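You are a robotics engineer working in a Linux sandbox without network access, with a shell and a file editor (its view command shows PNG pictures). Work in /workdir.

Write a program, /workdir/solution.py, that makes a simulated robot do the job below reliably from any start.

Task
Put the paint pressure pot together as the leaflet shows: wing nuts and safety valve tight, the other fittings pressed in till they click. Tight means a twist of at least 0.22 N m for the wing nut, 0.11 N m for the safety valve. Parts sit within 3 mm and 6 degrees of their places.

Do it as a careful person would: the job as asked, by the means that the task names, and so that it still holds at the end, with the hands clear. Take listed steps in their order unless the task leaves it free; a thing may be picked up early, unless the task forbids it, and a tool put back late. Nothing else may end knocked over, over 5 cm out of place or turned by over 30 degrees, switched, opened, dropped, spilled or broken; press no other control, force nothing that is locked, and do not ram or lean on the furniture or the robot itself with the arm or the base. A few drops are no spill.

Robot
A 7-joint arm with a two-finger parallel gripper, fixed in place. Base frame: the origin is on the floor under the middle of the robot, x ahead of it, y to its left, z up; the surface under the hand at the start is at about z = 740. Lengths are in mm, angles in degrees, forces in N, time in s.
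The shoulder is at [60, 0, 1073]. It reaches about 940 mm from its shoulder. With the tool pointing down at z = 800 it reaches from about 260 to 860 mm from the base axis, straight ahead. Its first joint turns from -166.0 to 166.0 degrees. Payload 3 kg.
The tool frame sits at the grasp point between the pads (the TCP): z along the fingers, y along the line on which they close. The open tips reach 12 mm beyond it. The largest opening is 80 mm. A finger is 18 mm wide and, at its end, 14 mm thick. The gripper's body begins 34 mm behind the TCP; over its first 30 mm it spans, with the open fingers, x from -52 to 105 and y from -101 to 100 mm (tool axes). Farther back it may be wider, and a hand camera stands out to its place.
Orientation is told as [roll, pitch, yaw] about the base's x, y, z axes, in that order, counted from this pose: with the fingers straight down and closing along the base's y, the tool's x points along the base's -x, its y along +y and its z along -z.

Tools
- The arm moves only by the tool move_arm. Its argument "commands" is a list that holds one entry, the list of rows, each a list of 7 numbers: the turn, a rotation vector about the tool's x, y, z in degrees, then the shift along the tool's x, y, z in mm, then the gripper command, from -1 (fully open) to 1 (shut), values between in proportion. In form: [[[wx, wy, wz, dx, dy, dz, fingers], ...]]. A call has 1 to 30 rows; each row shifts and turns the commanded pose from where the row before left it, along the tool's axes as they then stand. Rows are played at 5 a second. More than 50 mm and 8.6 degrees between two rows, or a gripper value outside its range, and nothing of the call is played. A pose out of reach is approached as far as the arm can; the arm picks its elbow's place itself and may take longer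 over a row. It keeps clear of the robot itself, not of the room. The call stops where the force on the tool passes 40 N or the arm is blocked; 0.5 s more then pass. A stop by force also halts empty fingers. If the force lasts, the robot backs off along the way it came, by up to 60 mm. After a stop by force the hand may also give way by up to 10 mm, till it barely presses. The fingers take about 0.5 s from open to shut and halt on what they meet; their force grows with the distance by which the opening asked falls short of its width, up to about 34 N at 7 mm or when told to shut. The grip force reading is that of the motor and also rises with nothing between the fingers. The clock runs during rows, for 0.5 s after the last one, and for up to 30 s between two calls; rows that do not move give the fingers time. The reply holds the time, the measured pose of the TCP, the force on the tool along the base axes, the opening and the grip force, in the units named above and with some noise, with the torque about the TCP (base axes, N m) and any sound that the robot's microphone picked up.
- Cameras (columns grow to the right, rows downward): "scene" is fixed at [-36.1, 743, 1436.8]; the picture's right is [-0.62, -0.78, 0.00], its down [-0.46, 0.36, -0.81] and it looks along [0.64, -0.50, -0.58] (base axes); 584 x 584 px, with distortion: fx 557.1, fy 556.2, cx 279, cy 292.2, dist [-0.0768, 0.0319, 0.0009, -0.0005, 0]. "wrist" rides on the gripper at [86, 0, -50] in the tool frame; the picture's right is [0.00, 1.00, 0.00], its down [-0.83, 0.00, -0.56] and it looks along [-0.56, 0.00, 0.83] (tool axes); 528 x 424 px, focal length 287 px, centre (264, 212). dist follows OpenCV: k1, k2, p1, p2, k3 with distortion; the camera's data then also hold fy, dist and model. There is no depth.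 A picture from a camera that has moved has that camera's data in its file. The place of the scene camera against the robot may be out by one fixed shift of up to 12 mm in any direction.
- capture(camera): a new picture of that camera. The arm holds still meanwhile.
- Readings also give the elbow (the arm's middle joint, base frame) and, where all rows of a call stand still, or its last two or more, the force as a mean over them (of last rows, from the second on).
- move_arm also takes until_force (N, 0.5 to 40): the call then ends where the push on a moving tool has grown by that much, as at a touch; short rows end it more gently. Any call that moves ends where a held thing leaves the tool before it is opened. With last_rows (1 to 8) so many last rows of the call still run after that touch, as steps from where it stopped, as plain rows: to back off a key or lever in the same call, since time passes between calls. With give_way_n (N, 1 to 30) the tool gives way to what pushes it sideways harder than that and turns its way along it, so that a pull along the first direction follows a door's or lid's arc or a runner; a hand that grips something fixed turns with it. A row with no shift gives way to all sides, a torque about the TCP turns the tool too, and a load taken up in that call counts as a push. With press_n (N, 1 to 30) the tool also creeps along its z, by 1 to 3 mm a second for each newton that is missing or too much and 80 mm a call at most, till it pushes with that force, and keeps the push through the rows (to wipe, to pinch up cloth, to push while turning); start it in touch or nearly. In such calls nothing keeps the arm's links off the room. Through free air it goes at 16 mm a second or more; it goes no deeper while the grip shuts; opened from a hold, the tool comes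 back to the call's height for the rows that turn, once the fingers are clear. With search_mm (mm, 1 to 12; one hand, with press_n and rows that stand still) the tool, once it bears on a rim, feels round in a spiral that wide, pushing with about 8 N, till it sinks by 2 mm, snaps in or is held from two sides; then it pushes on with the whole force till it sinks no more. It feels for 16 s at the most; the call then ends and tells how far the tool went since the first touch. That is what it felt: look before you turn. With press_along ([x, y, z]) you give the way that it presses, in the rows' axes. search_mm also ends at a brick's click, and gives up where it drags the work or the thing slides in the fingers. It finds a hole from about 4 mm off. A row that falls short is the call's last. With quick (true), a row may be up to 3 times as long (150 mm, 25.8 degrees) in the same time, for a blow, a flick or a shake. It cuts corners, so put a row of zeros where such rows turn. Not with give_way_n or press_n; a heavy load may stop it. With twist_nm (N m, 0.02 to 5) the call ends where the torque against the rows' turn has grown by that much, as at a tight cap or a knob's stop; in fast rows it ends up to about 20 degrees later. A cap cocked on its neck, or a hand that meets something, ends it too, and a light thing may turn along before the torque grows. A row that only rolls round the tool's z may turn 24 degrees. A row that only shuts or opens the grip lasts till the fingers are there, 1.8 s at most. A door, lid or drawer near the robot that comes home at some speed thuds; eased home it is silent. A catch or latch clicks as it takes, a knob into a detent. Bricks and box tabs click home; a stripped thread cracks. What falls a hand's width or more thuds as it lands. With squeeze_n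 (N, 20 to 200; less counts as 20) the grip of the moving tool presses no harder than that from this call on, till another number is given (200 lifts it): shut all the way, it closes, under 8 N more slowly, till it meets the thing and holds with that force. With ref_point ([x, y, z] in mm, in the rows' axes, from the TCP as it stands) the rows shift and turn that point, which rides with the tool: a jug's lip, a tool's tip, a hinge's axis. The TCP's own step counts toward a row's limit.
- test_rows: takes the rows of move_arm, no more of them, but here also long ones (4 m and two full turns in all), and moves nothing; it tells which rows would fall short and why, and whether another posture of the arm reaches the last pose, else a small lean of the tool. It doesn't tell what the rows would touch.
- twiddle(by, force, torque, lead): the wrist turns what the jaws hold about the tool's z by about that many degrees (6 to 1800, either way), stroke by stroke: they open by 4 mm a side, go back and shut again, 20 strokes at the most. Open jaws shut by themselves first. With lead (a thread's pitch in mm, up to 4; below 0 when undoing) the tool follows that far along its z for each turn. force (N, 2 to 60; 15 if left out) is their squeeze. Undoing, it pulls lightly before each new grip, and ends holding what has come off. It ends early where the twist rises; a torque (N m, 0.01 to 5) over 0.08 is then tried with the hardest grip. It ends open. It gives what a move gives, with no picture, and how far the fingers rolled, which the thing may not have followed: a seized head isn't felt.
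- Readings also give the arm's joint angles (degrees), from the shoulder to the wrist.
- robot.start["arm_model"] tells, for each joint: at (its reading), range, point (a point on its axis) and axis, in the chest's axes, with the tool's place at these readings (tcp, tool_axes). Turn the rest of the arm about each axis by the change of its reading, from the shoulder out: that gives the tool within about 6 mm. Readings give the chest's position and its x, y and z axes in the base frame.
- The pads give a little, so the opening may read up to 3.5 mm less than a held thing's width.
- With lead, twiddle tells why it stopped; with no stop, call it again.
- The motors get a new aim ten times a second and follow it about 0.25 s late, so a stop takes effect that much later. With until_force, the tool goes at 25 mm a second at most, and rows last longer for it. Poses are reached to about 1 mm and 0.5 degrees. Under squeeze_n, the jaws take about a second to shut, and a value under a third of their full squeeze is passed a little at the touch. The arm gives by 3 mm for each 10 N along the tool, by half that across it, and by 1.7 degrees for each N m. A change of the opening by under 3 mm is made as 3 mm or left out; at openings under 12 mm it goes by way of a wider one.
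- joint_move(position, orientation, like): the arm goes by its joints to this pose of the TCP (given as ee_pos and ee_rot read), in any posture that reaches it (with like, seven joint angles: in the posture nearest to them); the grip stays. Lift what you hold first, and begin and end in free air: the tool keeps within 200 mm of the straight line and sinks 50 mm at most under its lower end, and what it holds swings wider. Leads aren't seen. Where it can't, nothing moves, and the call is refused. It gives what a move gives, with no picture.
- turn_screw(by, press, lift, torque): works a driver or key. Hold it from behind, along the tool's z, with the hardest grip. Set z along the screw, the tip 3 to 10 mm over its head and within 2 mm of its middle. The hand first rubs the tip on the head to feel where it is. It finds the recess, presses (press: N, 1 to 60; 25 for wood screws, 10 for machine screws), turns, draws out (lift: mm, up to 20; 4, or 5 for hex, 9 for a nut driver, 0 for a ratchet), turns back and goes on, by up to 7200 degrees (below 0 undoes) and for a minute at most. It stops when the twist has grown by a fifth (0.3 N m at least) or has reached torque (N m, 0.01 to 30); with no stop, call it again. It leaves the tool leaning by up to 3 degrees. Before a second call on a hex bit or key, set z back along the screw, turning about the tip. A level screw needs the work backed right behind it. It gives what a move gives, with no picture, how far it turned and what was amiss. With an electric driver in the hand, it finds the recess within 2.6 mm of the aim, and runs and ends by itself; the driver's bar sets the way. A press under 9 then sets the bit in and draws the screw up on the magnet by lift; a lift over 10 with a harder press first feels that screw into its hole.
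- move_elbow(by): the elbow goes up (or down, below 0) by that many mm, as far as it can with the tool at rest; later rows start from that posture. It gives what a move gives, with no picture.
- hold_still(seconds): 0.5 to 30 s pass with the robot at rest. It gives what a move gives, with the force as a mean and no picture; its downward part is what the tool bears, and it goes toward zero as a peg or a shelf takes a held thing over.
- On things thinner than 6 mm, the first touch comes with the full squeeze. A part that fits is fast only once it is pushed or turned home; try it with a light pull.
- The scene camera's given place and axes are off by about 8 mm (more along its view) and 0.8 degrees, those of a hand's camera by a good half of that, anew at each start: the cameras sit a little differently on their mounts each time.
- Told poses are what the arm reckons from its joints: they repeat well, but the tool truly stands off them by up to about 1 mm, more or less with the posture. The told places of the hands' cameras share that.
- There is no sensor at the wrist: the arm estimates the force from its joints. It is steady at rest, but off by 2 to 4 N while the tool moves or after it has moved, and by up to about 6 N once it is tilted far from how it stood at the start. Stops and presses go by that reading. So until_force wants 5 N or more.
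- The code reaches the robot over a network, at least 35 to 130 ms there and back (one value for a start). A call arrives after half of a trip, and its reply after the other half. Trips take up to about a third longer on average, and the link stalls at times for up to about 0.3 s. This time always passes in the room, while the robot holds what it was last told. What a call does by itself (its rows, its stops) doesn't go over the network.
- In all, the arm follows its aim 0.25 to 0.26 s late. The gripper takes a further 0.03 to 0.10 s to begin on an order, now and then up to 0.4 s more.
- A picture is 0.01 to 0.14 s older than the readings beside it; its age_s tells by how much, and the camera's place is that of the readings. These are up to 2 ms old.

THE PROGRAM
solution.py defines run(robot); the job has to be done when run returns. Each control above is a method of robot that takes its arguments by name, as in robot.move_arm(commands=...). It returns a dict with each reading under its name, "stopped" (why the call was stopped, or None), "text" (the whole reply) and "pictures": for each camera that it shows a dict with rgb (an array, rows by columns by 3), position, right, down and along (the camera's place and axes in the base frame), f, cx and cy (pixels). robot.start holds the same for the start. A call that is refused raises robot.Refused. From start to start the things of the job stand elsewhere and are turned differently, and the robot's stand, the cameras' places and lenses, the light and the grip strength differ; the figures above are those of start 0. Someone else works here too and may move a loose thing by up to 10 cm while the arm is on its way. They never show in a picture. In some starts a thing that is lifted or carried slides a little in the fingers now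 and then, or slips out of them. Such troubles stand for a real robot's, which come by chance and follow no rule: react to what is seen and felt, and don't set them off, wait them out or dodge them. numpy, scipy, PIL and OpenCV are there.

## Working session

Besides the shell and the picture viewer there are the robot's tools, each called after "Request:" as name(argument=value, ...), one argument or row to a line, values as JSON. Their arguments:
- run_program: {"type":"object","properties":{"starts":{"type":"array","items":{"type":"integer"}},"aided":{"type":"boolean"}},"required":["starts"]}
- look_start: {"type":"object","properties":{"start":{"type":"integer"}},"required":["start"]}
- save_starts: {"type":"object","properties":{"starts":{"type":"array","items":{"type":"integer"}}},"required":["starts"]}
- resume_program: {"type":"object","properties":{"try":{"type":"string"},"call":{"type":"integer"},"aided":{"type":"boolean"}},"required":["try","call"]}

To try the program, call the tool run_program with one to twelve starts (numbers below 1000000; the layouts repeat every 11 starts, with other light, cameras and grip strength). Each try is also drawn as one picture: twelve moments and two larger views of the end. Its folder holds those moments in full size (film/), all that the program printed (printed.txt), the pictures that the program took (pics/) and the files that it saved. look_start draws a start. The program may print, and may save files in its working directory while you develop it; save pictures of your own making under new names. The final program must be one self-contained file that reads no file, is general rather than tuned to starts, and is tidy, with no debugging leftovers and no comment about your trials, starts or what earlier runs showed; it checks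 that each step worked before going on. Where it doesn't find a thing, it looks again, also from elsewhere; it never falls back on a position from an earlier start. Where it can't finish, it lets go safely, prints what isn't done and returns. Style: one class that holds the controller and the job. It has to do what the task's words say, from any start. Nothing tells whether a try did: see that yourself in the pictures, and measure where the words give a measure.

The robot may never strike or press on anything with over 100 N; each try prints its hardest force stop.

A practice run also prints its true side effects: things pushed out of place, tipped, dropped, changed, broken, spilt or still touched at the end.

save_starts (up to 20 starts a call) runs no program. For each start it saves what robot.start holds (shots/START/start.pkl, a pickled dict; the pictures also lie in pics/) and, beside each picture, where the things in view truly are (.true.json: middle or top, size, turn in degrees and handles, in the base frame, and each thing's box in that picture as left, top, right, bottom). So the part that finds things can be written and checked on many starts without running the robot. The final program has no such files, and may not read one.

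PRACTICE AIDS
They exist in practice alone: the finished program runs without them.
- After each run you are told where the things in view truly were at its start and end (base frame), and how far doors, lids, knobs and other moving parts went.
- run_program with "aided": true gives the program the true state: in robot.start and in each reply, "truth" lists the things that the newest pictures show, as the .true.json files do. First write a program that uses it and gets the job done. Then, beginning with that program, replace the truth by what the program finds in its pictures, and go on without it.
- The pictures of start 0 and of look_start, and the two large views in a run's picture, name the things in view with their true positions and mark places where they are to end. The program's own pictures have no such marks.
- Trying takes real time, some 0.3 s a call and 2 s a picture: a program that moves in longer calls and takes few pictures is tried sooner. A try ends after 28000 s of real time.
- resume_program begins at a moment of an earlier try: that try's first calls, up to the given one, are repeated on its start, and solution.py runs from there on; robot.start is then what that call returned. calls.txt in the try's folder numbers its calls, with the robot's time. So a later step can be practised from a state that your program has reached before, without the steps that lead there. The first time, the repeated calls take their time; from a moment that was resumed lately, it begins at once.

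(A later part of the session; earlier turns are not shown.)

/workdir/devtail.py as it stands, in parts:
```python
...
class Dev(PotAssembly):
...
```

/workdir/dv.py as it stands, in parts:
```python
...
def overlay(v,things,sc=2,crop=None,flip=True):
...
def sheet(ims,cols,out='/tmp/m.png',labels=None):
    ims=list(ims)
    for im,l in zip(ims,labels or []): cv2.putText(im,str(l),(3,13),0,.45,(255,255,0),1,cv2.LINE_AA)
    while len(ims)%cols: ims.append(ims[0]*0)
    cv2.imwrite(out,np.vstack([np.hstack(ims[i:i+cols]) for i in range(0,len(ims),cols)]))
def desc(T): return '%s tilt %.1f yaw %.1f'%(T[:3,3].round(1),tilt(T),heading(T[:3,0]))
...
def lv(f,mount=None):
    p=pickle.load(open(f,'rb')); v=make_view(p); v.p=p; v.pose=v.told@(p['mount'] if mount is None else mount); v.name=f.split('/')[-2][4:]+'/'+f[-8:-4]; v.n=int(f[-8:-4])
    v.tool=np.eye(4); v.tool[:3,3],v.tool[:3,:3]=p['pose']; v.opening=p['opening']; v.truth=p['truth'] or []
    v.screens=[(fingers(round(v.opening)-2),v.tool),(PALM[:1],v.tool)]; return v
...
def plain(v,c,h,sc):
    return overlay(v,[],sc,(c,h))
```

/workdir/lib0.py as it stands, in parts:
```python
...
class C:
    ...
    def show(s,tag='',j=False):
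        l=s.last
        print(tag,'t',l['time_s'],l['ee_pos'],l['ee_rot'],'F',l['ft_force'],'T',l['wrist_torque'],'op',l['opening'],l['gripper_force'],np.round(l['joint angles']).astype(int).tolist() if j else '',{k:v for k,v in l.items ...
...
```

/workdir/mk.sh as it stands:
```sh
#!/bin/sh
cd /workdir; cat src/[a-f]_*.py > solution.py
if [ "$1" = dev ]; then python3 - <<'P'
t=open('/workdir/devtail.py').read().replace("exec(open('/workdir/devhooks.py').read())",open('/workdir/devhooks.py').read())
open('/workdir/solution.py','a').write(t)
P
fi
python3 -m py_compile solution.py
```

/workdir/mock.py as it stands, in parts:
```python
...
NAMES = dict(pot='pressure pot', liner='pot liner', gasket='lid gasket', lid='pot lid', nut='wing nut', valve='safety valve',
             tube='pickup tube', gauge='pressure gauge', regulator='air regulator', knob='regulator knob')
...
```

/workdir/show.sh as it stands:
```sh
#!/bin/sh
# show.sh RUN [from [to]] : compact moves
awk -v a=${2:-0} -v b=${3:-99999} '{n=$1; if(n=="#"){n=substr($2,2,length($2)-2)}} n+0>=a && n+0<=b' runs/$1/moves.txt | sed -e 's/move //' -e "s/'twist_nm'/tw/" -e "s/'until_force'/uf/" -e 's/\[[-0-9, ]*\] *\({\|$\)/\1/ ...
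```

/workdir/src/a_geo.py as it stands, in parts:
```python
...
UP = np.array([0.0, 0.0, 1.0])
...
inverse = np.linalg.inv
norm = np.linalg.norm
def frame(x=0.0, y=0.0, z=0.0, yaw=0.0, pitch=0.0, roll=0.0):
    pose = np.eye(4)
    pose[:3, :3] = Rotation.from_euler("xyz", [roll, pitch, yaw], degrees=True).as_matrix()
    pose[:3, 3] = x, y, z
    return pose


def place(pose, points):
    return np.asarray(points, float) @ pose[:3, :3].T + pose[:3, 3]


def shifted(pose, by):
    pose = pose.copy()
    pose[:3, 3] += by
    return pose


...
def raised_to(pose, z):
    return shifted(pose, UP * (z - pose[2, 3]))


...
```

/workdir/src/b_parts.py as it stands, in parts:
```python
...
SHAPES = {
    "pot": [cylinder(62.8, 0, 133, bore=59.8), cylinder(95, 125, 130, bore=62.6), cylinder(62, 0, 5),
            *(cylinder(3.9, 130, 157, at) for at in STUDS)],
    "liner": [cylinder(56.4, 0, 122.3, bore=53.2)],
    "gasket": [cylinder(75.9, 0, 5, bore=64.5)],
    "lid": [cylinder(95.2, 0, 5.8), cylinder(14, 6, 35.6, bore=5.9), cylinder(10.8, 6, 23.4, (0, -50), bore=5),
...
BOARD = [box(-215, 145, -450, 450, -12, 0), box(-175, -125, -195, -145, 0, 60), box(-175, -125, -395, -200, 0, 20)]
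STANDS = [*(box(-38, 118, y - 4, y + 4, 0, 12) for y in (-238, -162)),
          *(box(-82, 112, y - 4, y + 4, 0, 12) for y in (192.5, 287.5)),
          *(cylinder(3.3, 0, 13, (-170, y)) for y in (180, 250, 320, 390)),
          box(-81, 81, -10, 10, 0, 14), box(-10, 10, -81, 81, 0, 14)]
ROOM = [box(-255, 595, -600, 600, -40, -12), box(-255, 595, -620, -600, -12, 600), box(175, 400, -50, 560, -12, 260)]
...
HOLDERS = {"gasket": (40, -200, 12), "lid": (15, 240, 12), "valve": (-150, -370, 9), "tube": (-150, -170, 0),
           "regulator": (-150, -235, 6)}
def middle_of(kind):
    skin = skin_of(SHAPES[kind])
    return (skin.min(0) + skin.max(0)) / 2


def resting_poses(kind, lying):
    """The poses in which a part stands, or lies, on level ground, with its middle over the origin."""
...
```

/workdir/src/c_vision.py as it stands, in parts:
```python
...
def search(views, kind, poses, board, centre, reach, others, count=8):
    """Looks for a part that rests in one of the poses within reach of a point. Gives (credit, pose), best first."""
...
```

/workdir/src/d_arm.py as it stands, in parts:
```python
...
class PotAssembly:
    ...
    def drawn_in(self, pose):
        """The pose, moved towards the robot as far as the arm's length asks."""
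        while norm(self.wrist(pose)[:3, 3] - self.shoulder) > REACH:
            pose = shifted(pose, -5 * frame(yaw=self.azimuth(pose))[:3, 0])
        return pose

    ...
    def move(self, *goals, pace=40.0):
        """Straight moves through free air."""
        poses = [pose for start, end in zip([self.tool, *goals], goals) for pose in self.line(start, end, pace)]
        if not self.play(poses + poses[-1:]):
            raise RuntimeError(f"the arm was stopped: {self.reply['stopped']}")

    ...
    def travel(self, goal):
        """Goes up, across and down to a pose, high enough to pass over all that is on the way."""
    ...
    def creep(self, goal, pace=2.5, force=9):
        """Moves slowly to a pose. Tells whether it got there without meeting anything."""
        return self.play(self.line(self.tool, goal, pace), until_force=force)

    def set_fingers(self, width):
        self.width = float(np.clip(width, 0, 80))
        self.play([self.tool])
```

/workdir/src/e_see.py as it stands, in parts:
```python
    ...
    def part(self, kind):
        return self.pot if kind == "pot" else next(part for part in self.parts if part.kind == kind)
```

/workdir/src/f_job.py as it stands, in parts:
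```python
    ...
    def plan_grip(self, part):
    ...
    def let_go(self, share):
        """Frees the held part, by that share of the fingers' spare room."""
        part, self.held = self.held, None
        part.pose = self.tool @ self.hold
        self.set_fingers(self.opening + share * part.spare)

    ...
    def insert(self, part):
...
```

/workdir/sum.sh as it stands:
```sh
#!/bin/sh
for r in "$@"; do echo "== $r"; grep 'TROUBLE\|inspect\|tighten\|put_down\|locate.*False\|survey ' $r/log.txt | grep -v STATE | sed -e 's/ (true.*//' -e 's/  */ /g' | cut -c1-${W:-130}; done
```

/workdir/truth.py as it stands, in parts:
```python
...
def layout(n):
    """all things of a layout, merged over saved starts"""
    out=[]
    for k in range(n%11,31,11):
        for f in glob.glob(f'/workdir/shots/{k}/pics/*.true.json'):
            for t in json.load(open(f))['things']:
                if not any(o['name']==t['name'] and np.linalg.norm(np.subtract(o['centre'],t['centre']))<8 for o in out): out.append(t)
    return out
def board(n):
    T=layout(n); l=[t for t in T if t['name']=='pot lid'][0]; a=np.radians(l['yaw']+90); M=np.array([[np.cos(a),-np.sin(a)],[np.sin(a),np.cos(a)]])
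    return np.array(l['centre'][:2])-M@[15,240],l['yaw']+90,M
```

```bash
cd /workdir; ./show.sh 026_start32 143 158; ./show.sh 026_start41 46 88
```

```text
143 capture 
# [143] look_at_pot [805.   93.7 752. ] t0.0 y0.4 ERR [-1.  -1.3 -0.5] (true t0 y-90.0)
# [143] refit nut 0.54 [746.3 152.2 892.3] t0.1 y19.2
# [143] refit nut 0.27 [746.7 151.6 891.5] t0.1 y5.7
# [143] refit nut 0.55 [746.5 152.1 892.2] t0.1 y19.4
# [143] inspect nut [ 0.5  0.1 -0.9] t0.1 y19.0 ERR [-0.5 -0.9 -0.7] (true t0 y-161.0)
# [143] STATE nut t 314.1 cpu 54
# [143] plan_grip nut [664.5 399.  764.8   0.   -0.    0.   70.9] 54
144 23  t 320.0 [664.8, 397.9, 823.3] [0.0, 0.2, 104.4] F [0.4, -1.3, 1.2] T [0.11, 0.13, 0.01] op 55.0 0.0 
145 capture 
# [145] refit nut 0.25 [663.  385.1 760.6] t86.3 y165.4
# [145] hunt nut [0.68, 0.68, 0.36, 0.33, 0.28, 0.26]
# [145] locate nut True [665.6 385.3 759.6] t89.5 y174.6 ERR [-0.3 -0.6 -0.3] (true t90 y174.0)
# [145] plan_grip nut [667.  399.3 764.8   0.   -0.    0.   71.2] 54
146 2  t 322.9 [667.5, 399.6, 805.6] [0.1, 0.2, 104.4] F [-0.4, -0.2, 2.1] T [0.01, -0.04, 0.03] op 55.0 0.2 
147 3  t 324.1 [666.7, 399.5, 782.5] [0.1, -0.3, 104.4] F [-0.4, -1.1, 1.8] T [0.16, -0.16, 0.01] op 55.0 0.1 
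148 8 {uf: 9} t 326.4 [666.4, 399.8, 765.0] [0.0, 0.2, 104.4] F [-0.3, -2.6, 2.8] T [0.25, 0.01, 0.06] op 55.0 0.1 
149 1  t 327.6 [666.4, 398.8, 765.1] [-0.1, 0.2, 104.4] F [0.6, -2.6, 1.0] T [0.22, 0.22, -0.11] op 4.1 27.9 
150 4  t 329.0 [666.4, 398.9, 785.2] [-0.1, 0.2, 104.4] F [0.4, -2.0, 2.0] T [0.27, 0.16, -0.12] op 4.1 27.2 
# [150] TROUBLE in pick the nut slipped out of the fingers
151 9 {uf: 12} t 331.5 [666.4, 399.8, 824.9] [-0.1, 0.2, 104.4] F [-0.8, -1.0, 1.0] T [0.13, -0.08, -0.07] op 3.9 27.9 
# [151] plan_grip nut [667.  399.4 764.8   0.   -0.    0.   71.1] 54
152 4  t 333.5 [666.8, 398.8, 824.7] [-0.1, 0.2, 104.4] F [-0.1, -2.0, 1.3] T [0.2, 0.06, -0.04] op 54.1 0.0 
153 capture 
# [153] refit nut 0.07 [665.5 385.7 752. ] t89.6 y174.3
# [153] hunt nut [0.4, 0.36, 0.31, 0.29, 0.24, 0.23]
154 15  t 338.8 [667.6, 396.7, 959.7] [0.2, -0.1, 33.5] F [-0.8, -2.4, 3.3] T [0.27, 0.1, -0.02] op 54.1 0.1 
155 capture 
# [155] hunt nut [0.39, 0.36, 0.35, 0.32, 0.3, 0.29]
156 18  t 348.7 [666.6, 396.2, 960.2] [0.2, 0.0, 153.1] F [-1.6, -0.7, 1.6] T [0.04, -0.05, -0.12] op 54.1 0.0 
157 capture 
# [157] hunt nut [0.62, 0.39, 0.34, 0.34, 0.32, 0.28]
# [157] locate nut False [706.8 466.6 761.4] t91.2 y-2.1 ERR [-0.7 -1.5  1.2] (true t90 y-3.0)
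# [157] TROUBLE in plan_grip the hand can't get at the nut
158 9 {uf: 12} t 358.8 [666.7, 395.5, 999.5] [0.2, 0.0, 153.0] F [-0.1, -0.3, -0.3] T [0.11, 0.13, -0.13] op 54.1 0.2 
# [158] TROUBLE in plan_grip the hand can't get at the nut
46 capture 
# [46] look_at_pot [360.1 495.5 752. ] t0.0 y45.1 ERR [-0.9 -0.5 -0.5] (true t0 y-45.0)
# [46] refit liner 0.75 [358.3 495.  756.9] t0.3 y145.4
# [46] inspect liner [-1.7  0.9 -0.1] t0.3 y100.2 ERR [-0.8 -0.3  0.1] (true t0 y146.0)
# [46] STATE liner t 116.5 cpu 46
# [46] plan_grip gasket [600.2 382.7 777.1  -0.    0.    0.   54.7] 31.0
47 11  t 119.7 [600.4, 383.1, 877.0] [0.1, 0.1, 90.1] F [1.0, -0.5, 1.5] T [-0.01, 0.15, -0.1] op 31.4 0.0 
48 capture 
# [48] refit gasket 0.83 [529.7 382.5 763.8] t0.2 y45.0
# [48] locate gasket True [529.7 382.5 763.8] t0.2 y45.0 ERR [-1.3 -0.5  0.3] (true t0 y-45.0)
# [48] plan_grip gasket [599.9 382.4 776.8  -0.    0.    0.   54.7] 31.0
49 3  t 121.3 [599.2, 382.7, 815.9] [0.1, 0.1, 90.1] F [0.7, 0.1, 1.3] T [-0.1, 0.08, 0.03] op 31.4 0.0 
50 3  t 122.5 [600.2, 382.7, 795.0] [0.1, 0.1, 90.1] F [1.7, 0.7, 4.0] T [-0.19, 0.15, -0.02] op 31.4 0.2 
51 8 {uf: 9} t 124.7 [600.5, 382.5, 776.4] [-0.1, -0.2, 89.8] F [1.1, -2.0, 2.2] T [0.12, 0.14, 0.07] op 31.4 0.1 
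52 1  t 125.7 [600.5, 382.5, 776.4] [-0.2, -0.2, 89.8] F [1.5, -1.6, 1.8] T [0.09, 0.11, 0.04] op 10.6 40.3 
53 4  t 127.1 [600.5, 382.6, 796.9] [-0.2, -0.2, 89.7] F [0.0, -2.4, -1.1] T [0.27, 0.01, -0.09] op 10.6 39.8 
# [53] pick gasket op 10.6 hold [ 0.3 70.2 12.8] [-0.0, 0.0, -1.0]
54 capture 
# [54] look_at_hold 0.00 [ 1.2 70.1 11.8] [-0.4 -0.1  0. ] ERR [-2.1 -0.1 -0. ] (true t0 y-45.0)
55 15  t 131.2 [426.0, 472.4, 909.1] [-0.5, 0.0, 70.2] F [1.5, -0.1, 1.2] T [-0.03, 0.17, 0.1] op 10.6 39.9 
56 capture 
# [56] look_at_hold 0.26 [11.8 70.7  4.9] [-0.2  3.3  0. ] ERR [-5.5 -9.6  6.9] (true t0 y-65.0)
# [56] look_at_pot [359.6 495.6 752. ] t0.0 y45.1 ERR [-1.4 -0.4 -0.5] (true t0 y-45.0)
57 5  t 133.3 [431.7, 479.2, 897.5] [-0.2, -2.9, 70.8] F [-1.8, -11.2, 7.4] T [-0.12, -0.08, 0.52] op 11.1 40.1 
58 2  t 134.4 [432.7, 480.4, 897.5] [-0.1, -3.3, 69.8] F [1.0, -17.2, 12.3] T [-0.17, -0.16, 0.58] op 11.3 40.4 
59 2  t 135.4 [432.3, 481.4, 897.7] [-0.5, -3.7, 70.3] F [3.6, -19.9, 17.1] T [-0.16, -0.09, 0.52] op 11.3 39.7 
60 2  t 136.4 [432.4, 481.9, 897.6] [-0.3, -3.4, 70.5] F [10.1, -20.0, 21.1] T [-0.28, -0.05, 0.68] op 11.3 39.9 
# [60] bring [ 1.  -2.4  9.7] t0.1 y-19.5
61 4 {uf: 7} t 137.7 [432.4, 481.8, 897.9] [-0.2, -3.3, 71.2] F [-2.4, -4.8, 3.9] T [-0.07, 0.04, 0.42] op 11.2 39.8 {'row 4: the force on the tool changed by as much as was asked; the 
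# [61] TROUBLE in lower the gasket doesn't go in
62 9 {uf: 12} t 140.1 [432.4, 481.9, 935.8] [-0.6, -3.0, 71.0] F [-0.9, -2.6, -0.5] T [-0.39, -0.07, 0.16] op 11.1 39.8 
63 capture 
# [63] look_at_hold 0.27 [ 4.4 70.3 13.3] [ 1.9 12.6 -0. ] ERR [-2.2  1.   3.8] (true t13 y-61.0)
64 25  t 146.3 [117.0, 574.5, 796.1] [-1.0, -2.9, -171.4] F [0.4, -0.8, 0.8] T [0.09, 0.1, -0.01] op 10.9 40.5 
65 14 {uf: 6} t 149.8 [116.9, 571.2, 777.6] [-0.5, -3.1, -170.5] F [-2.1, 2.0, 2.0] T [-0.26, -0.15, -0.04] op 10.9 39.9 
66 1  t 150.8 [116.8, 571.1, 777.2] [-0.5, -3.1, -170.5] F [-1.0, 0.8, 2.2] T [-0.15, -0.05, -0.06] op 26.9 0.0 
67 3  t 152.0 [116.5, 570.4, 816.9] [-0.5, -3.1, -170.5] F [1.5, -0.6, 0.5] T [0.04, 0.23, -0.05] op 26.9 0.1 
# [67] put_down
# [67] TROUBLE in bring the gasket can't be fitted as it is held
68 9 {uf: 12} t 154.4 [116.7, 570.6, 856.1] [-0.5, -3.1, -170.4] F [1.0, 0.3, -0.8] T [-0.16, 0.07, -0.05] op 26.9 0.0 
# [68] plan_grip gasket [153.6 567.3 784.6   3.9  -9.    0.   79.1] 31.0
69 9  t 156.9 [154.0, 567.7, 885.3] [-7.0, 6.7, 159.4] F [-0.4, -1.1, 0.7] T [-0.01, -0.01, 0.04] op 30.9 0.1 
70 capture 
# [70] refit gasket 0.57 [131.2 502.1 755.7] t2.2 y144.9
# [70] locate gasket True [131.2 502.1 755.7] t2.2 y144.9 ERR [ 0.1 -1.   4.2] (true t0 y56.0)
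# [70] plan_grip gasket [125.  432.1 768.7   0.    0.   -0.   93.5] 31.0
# [70] plan_grip gasket [125.  432.1 768.7   0.    0.   -0.   93.5] 31.0
71 7  t 159.4 [124.4, 431.5, 869.0] [0.0, 0.2, 174.9] F [1.1, 0.1, 1.5] T [-0.13, 0.17, 0.05] op 30.9 0.0 
72 capture 
# [72] refit gasket 0.89 [129.3 502.7 751.7] t0.2 y145.0
# [72] locate gasket True [129.3 502.7 751.7] t0.2 y145.0 ERR [-1.7 -0.3  0.2] (true t0 y56.0)
# [72] plan_grip gasket [123.1 432.8 764.7  -0.    0.    0.   93.2] 31.0
73 3  t 160.9 [123.6, 432.7, 803.8] [0.1, 0.2, 174.9] F [0.5, 0.2, 2.4] T [0.02, 0.17, 0.01] op 30.9 0.2 
74 3  t 162.1 [123.7, 432.2, 782.9] [0.1, -0.3, 174.9] F [-0.3, -1.6, 0.6] T [0.09, -0.01, 0.1] op 30.9 0.1 
75 2  t 163.1 [122.4, 433.2, 782.9] [0.0, 0.2, 174.9] F [0.6, -1.2, 0.9] T [0.05, 0.06, 0.05] op 30.9 0.2 
76 2  t 164.1 [123.6, 433.3, 783.0] [0.1, 0.2, 174.9] F [0.2, -1.5, 1.1] T [0.05, 0.01, 0.07] op 30.9 0.2 
77 2  t 165.1 [123.4, 432.3, 783.0] [0.1, -0.3, 175.4] F [1.0, 0.9, 0.9] T [-0.14, 0.1, 0.05] op 30.9 0.0 
78 8 {uf: 9} t 167.3 [123.0, 433.0, 764.3] [-0.3, -0.1, 174.9] F [0.8, -3.2, 0.8] T [0.27, 0.09, -0.01] op 30.9 0.1 
79 1  t 168.3 [122.9, 433.0, 764.5] [-0.3, -0.1, 174.9] F [0.9, -2.3, 0.8] T [0.26, 0.18, -0.01] op 9.8 39.7 
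80 4  t 169.8 [123.1, 432.9, 783.8] [-0.2, -0.1, 174.8] F [-0.1, 0.0, -1.7] T [-0.06, 0.01, -0.05] op 9.8 39.6 
# [80] pick gasket op 9.8 hold [  0.2 -70.2  12.8] [-0.0, -0.0, -1.0]
81 capture 
# [81] look_at_hold 0.76 [  5.1 -69.7  12.5] [-0.3 -0.   0. ] ERR [-1.  -0.2  0. ] (true t0 y54.0)
82 17  t 171.5 [123.1, 432.7, 902.9] [-0.4, -0.1, 174.9] F [0.0, -0.4, -0.1] T [-0.11, 0.01, -0.16] op 0.0 30.8 {'row 4: the held thing left the tool; the commanded pose is now the meas
# [82] TROUBLE in bring the gasket slipped out of the fingers
83 9 {uf: 12} t 173.9 [122.7, 432.5, 942.7] [-0.3, -0.1, 174.9] F [-1.6, -0.3, -0.2] T [-0.07, -0.16, -0.05] op 0.0 31.2 
# [83] plan_grip gasket [128.2 431.8 765.    0.    0.   -0.   93.9] 31.0
84 5  t 176.0 [128.0, 431.9, 864.9] [-0.3, -0.1, 174.9] F [0.3, 1.2, 0.1] T [-0.13, 0.05, 0.01] op 30.9 0.1 
85 capture 
# [85] refit gasket 0.11 [134.2 500.8 752.2] t0.9 y145.0
86 17  t 180.2 [134.6, 502.1, 959.7] [-0.2, 0.3, 81.6] F [1.2, -0.8, -0.8] T [0.12, 0.11, -0.15] op 30.9 0.1 
87 capture 
# [87] hunt gasket [0.77, 0.31, 0.25, 0.25, 0.25, 0.25]
# [87] locate gasket False [126.9 484.2 751.1] t0.6 y-0.0 ERR [-1.1  0.1 -0.4] (true t0 y53.0)
# [87] TROUBLE in plan_grip the hand can't get at the gasket
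88 9 {uf: 12} t 185.4 [134.2, 502.7, 999.2] [-0.2, 0.3, 81.7] F [0.9, -0.2, -1.5] T [0.01, 0.22, -0.13] op 30.9 0.0 
# [88] TROUBLE in plan_grip the hand can't get at the gasket
```

View /workdir/runs/026_start41/film.png

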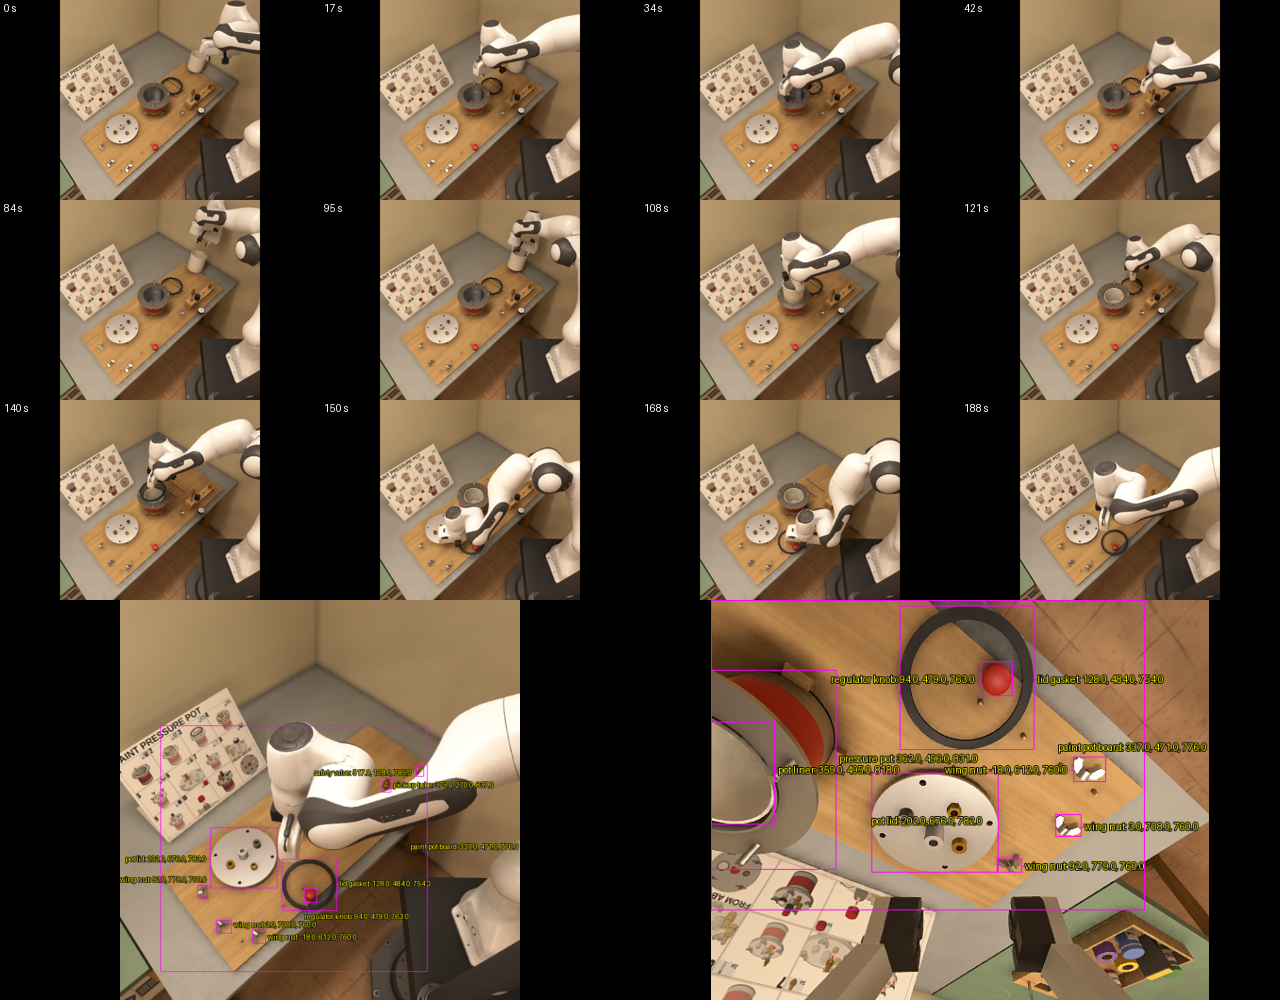

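```bash
cd /workdir; cat > t10.py <<'E'
from dv import *
ims=[];lab=[]
for a in sys.argv[1:]:
    r,n=a.split(':'); v=lv(f'runs/{r}/v{int(n):04d}.pkl'); p=v.p
    th=[(SHAPES[k],T) for k,T in p['things'] if T is not None and k!=p['held']]
    if p['held']: th.append((SHAPES[p['held']],v.tool@p['hold']))
    ims.append(overlay(v,th,1.0)); lab.append(a)
sheet(ims,3,labels=lab)
E
python3 t10.py 026_start41:54 026_start41:56 026_start41:81 026_start32:145 026_start32:153 026_start32:155
```

```text
(no output)
```

View /tmp/m.png

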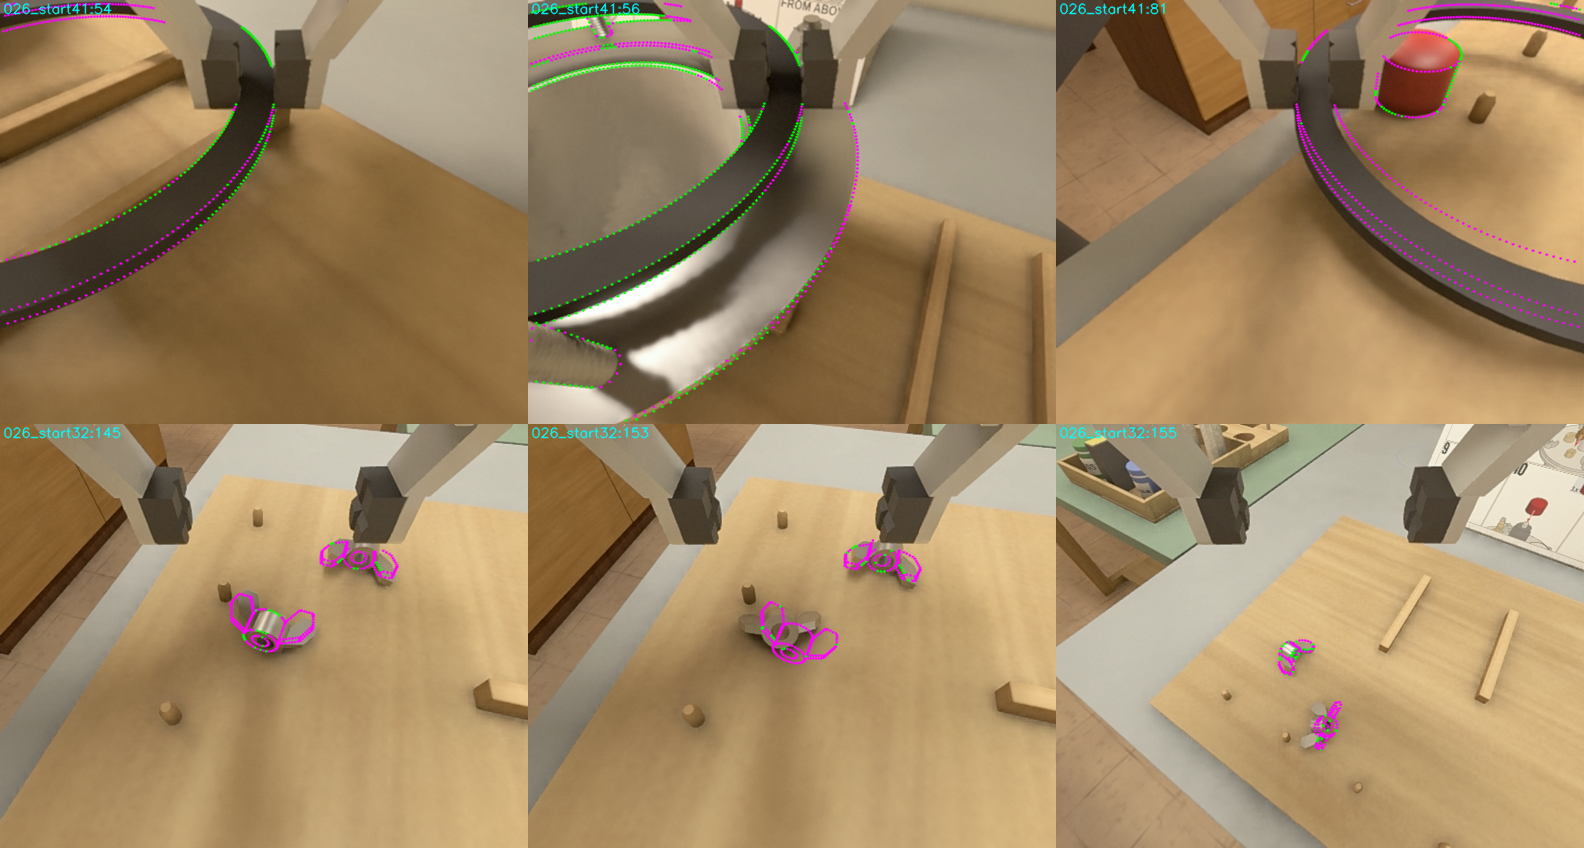

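```bash
cd /workdir; cat > t11.py <<'E'
from dv import *
ims=[];lab=[]
def roll(T): return np.degrees(np.arcsin(T[2,0]))
for a in sys.argv[1:]:
    r,n=a.split(':'); v=lv(f'runs/{r}/v{int(n):04d}.pkl'); p=v.p; B=p['board']
    oth=[(BOARD+STANDS+ROOM,B)]+[(SHAPES[k],T) for k,T in p['things'] if T is not None and k!='nut']
    t=min([t for t in v.truth if t['name']=='wing nut'],key=lambda t:norm(t['centre']-v.tool[:3,3])); c=np.array(t['centre'])
    F=search([v],'nut',resting_poses('nut',True),B,c,20,oth,4)
    print(a,t['centre'],t['tilt'],t['yaw'],t['size'],[('%.2f'%s,desc(T),'roll %.0f'%roll(T)) for s,T in F[:2]])
    ims+=[plain(v,c,200,4),overlay(v,[(SHAPES['nut'],F[0][1])],4,(c,200))]
sheet(ims,4)
E
python3 t11.py 026_start32:145 026_start32:153 026_start32:155 026_start32:157
```

```text
026_start32:145 [667.0, 397.0, 760.0] 90 174.0 [42.0, 17.0, 22.0] [('0.68', '[665.6 385.3 759.7] tilt 89.6 yaw 174.6', 'roll 18'), ('0.68', '[665.6 385.3 759.7] tilt 89.6 yaw 174.6', 'roll 18')]
026_start32:153 [659.0, 398.0, 760.0] 123 -163.0 [42.0, 17.0, 22.0] [('0.30', '[661.4 386.3 756.3] tilt 78.9 yaw -166.6', 'roll -1'), ('0.26', '[678.7 395.2 763.4] tilt 92.2 yaw -82.1', 'roll 26')]
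026_start32:155 [659.0, 398.0, 760.0] 123 -163.0 [42.0, 17.0, 22.0] [('0.41', '[661.8 384.3 765.5] tilt 101.4 yaw -160.7', 'roll 9'), ('0.32', '[661.9 390.3 761.2] tilt 88.0 yaw -157.2', 'roll -28')]
026_start32:157 [659.0, 398.0, 760.0] 123 -163.0 [42.0, 17.0, 22.0] [('0.34', '[659.9 387.6 762.7] tilt 96.7 yaw -168.0', 'roll 25'), ('0.30', '[660.1 387.1 761.5] tilt 89.3 yaw -167.9', 'roll 3')]
```

```bash
cd /workdir
cp devhooks.py devhooks0.py; cat >> devhooks.py <<'E'
import sys; sys.path.insert(0,'/workdir')
def dev_run(s):
    import truth as TR
    T0 = s.robot.start['truth']
    pot = [t for t in T0 if t['name']=='pressure pot'][0]
    s.board = s.pot.pose = frame(*pot['centre'][:2], 752, pot['yaw']+90)
    n = min(range(11), key=lambda n: norm(TR.board(n)[0]-pot['centre'][:2]) + min([norm(np.subtract(t['centre'],u['centre'])) for t in T0 for u in TR.layout(n) if t['name']==u['name']=='pot liner'] or [0]))
    for p in s.parts:
        if p.kind in HOLDERS: p.pose = shifted(s.board @ frame(*HOLDERS[p.kind]), (-0.7,0,0))
        elif p.kind in ('liner','gauge','knob'):
            t=[t for t in TR.layout(n) if t['name']==NAMES[p.kind]][0]; p.pose=frame(*(t['centre']-middle_of(p.kind)))
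    out=[]
    def rel(p):
        s.robot.capture(camera='wrist')
        t=[t for t in s.robot.truth if t['name']==NAMES[p.kind]]
        return (place(inverse(s.tool), t[0]['centre']), t[0]['tilt'], t[0]['centre']) if t else (np.zeros(3),-1,None)
    for kind in ('regulator','valve','lid','tube','regulator','valve'):
        p = s.part(kind)
        if p.pose is None: continue
        tool, s.width = s.plan_grip(p); s.travel(shifted(tool, UP*25)); s.creep(tool, pace=5); s.set_fingers(0); home = s.tool
        s.held, s.hold = p, inverse(s.tool) @ p.pose
        r0 = place(s.hold, middle_of(kind)); t0 = s.reply['time_s']; n0 = s.robot.n
        try:
            up = s.drawn_in(raised_to(home, 1010))
            for z in (20,50,80): s.move(shifted(home, UP*z))
            s.move(up); s.move(s.drawn_in(shifted(up, (s.board[:3,3]-up[:3,3])*(0.6,0.6,0)))); s.move(up)
            r, tl, _ = rel(p); d = r - r0
            out.append('%s %s' % (kind[:3], 'ok' if norm(d)<2.6 and tl<3 else 'SLID %s tilt %s' % (d, tl)))
            s.travel(shifted(home, UP*(65 if kind=='tube' else 20)-s.tool[:3,:3]@d*(norm(d)>2.6))); s.creep(home, pace=5); s.let_go(1); s.move(shifted(s.tool, UP*30))
        except RuntimeError as e:
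            z = s.tool[2,3]-home[2,3]; s.move(s.drawn_in(raised_to(s.tool, 1000))); r, tl, c = rel(p)
            out.append('%s OUT(%s) dz %.0f call+%d t+%.1f -> %s tilt %s' % (kind[:3], str(e)[-12:], z, s.robot.n-n0, s.reply['time_s']-t0, c and (c-home[:3,3]), tl)); p.pose=None; s.held=None
    print('; '.join(out))
Dev.dev_run = dev_run
E
./mk.sh dev; cp devhooks0.py devhooks.py
```

```text
(no output)
```

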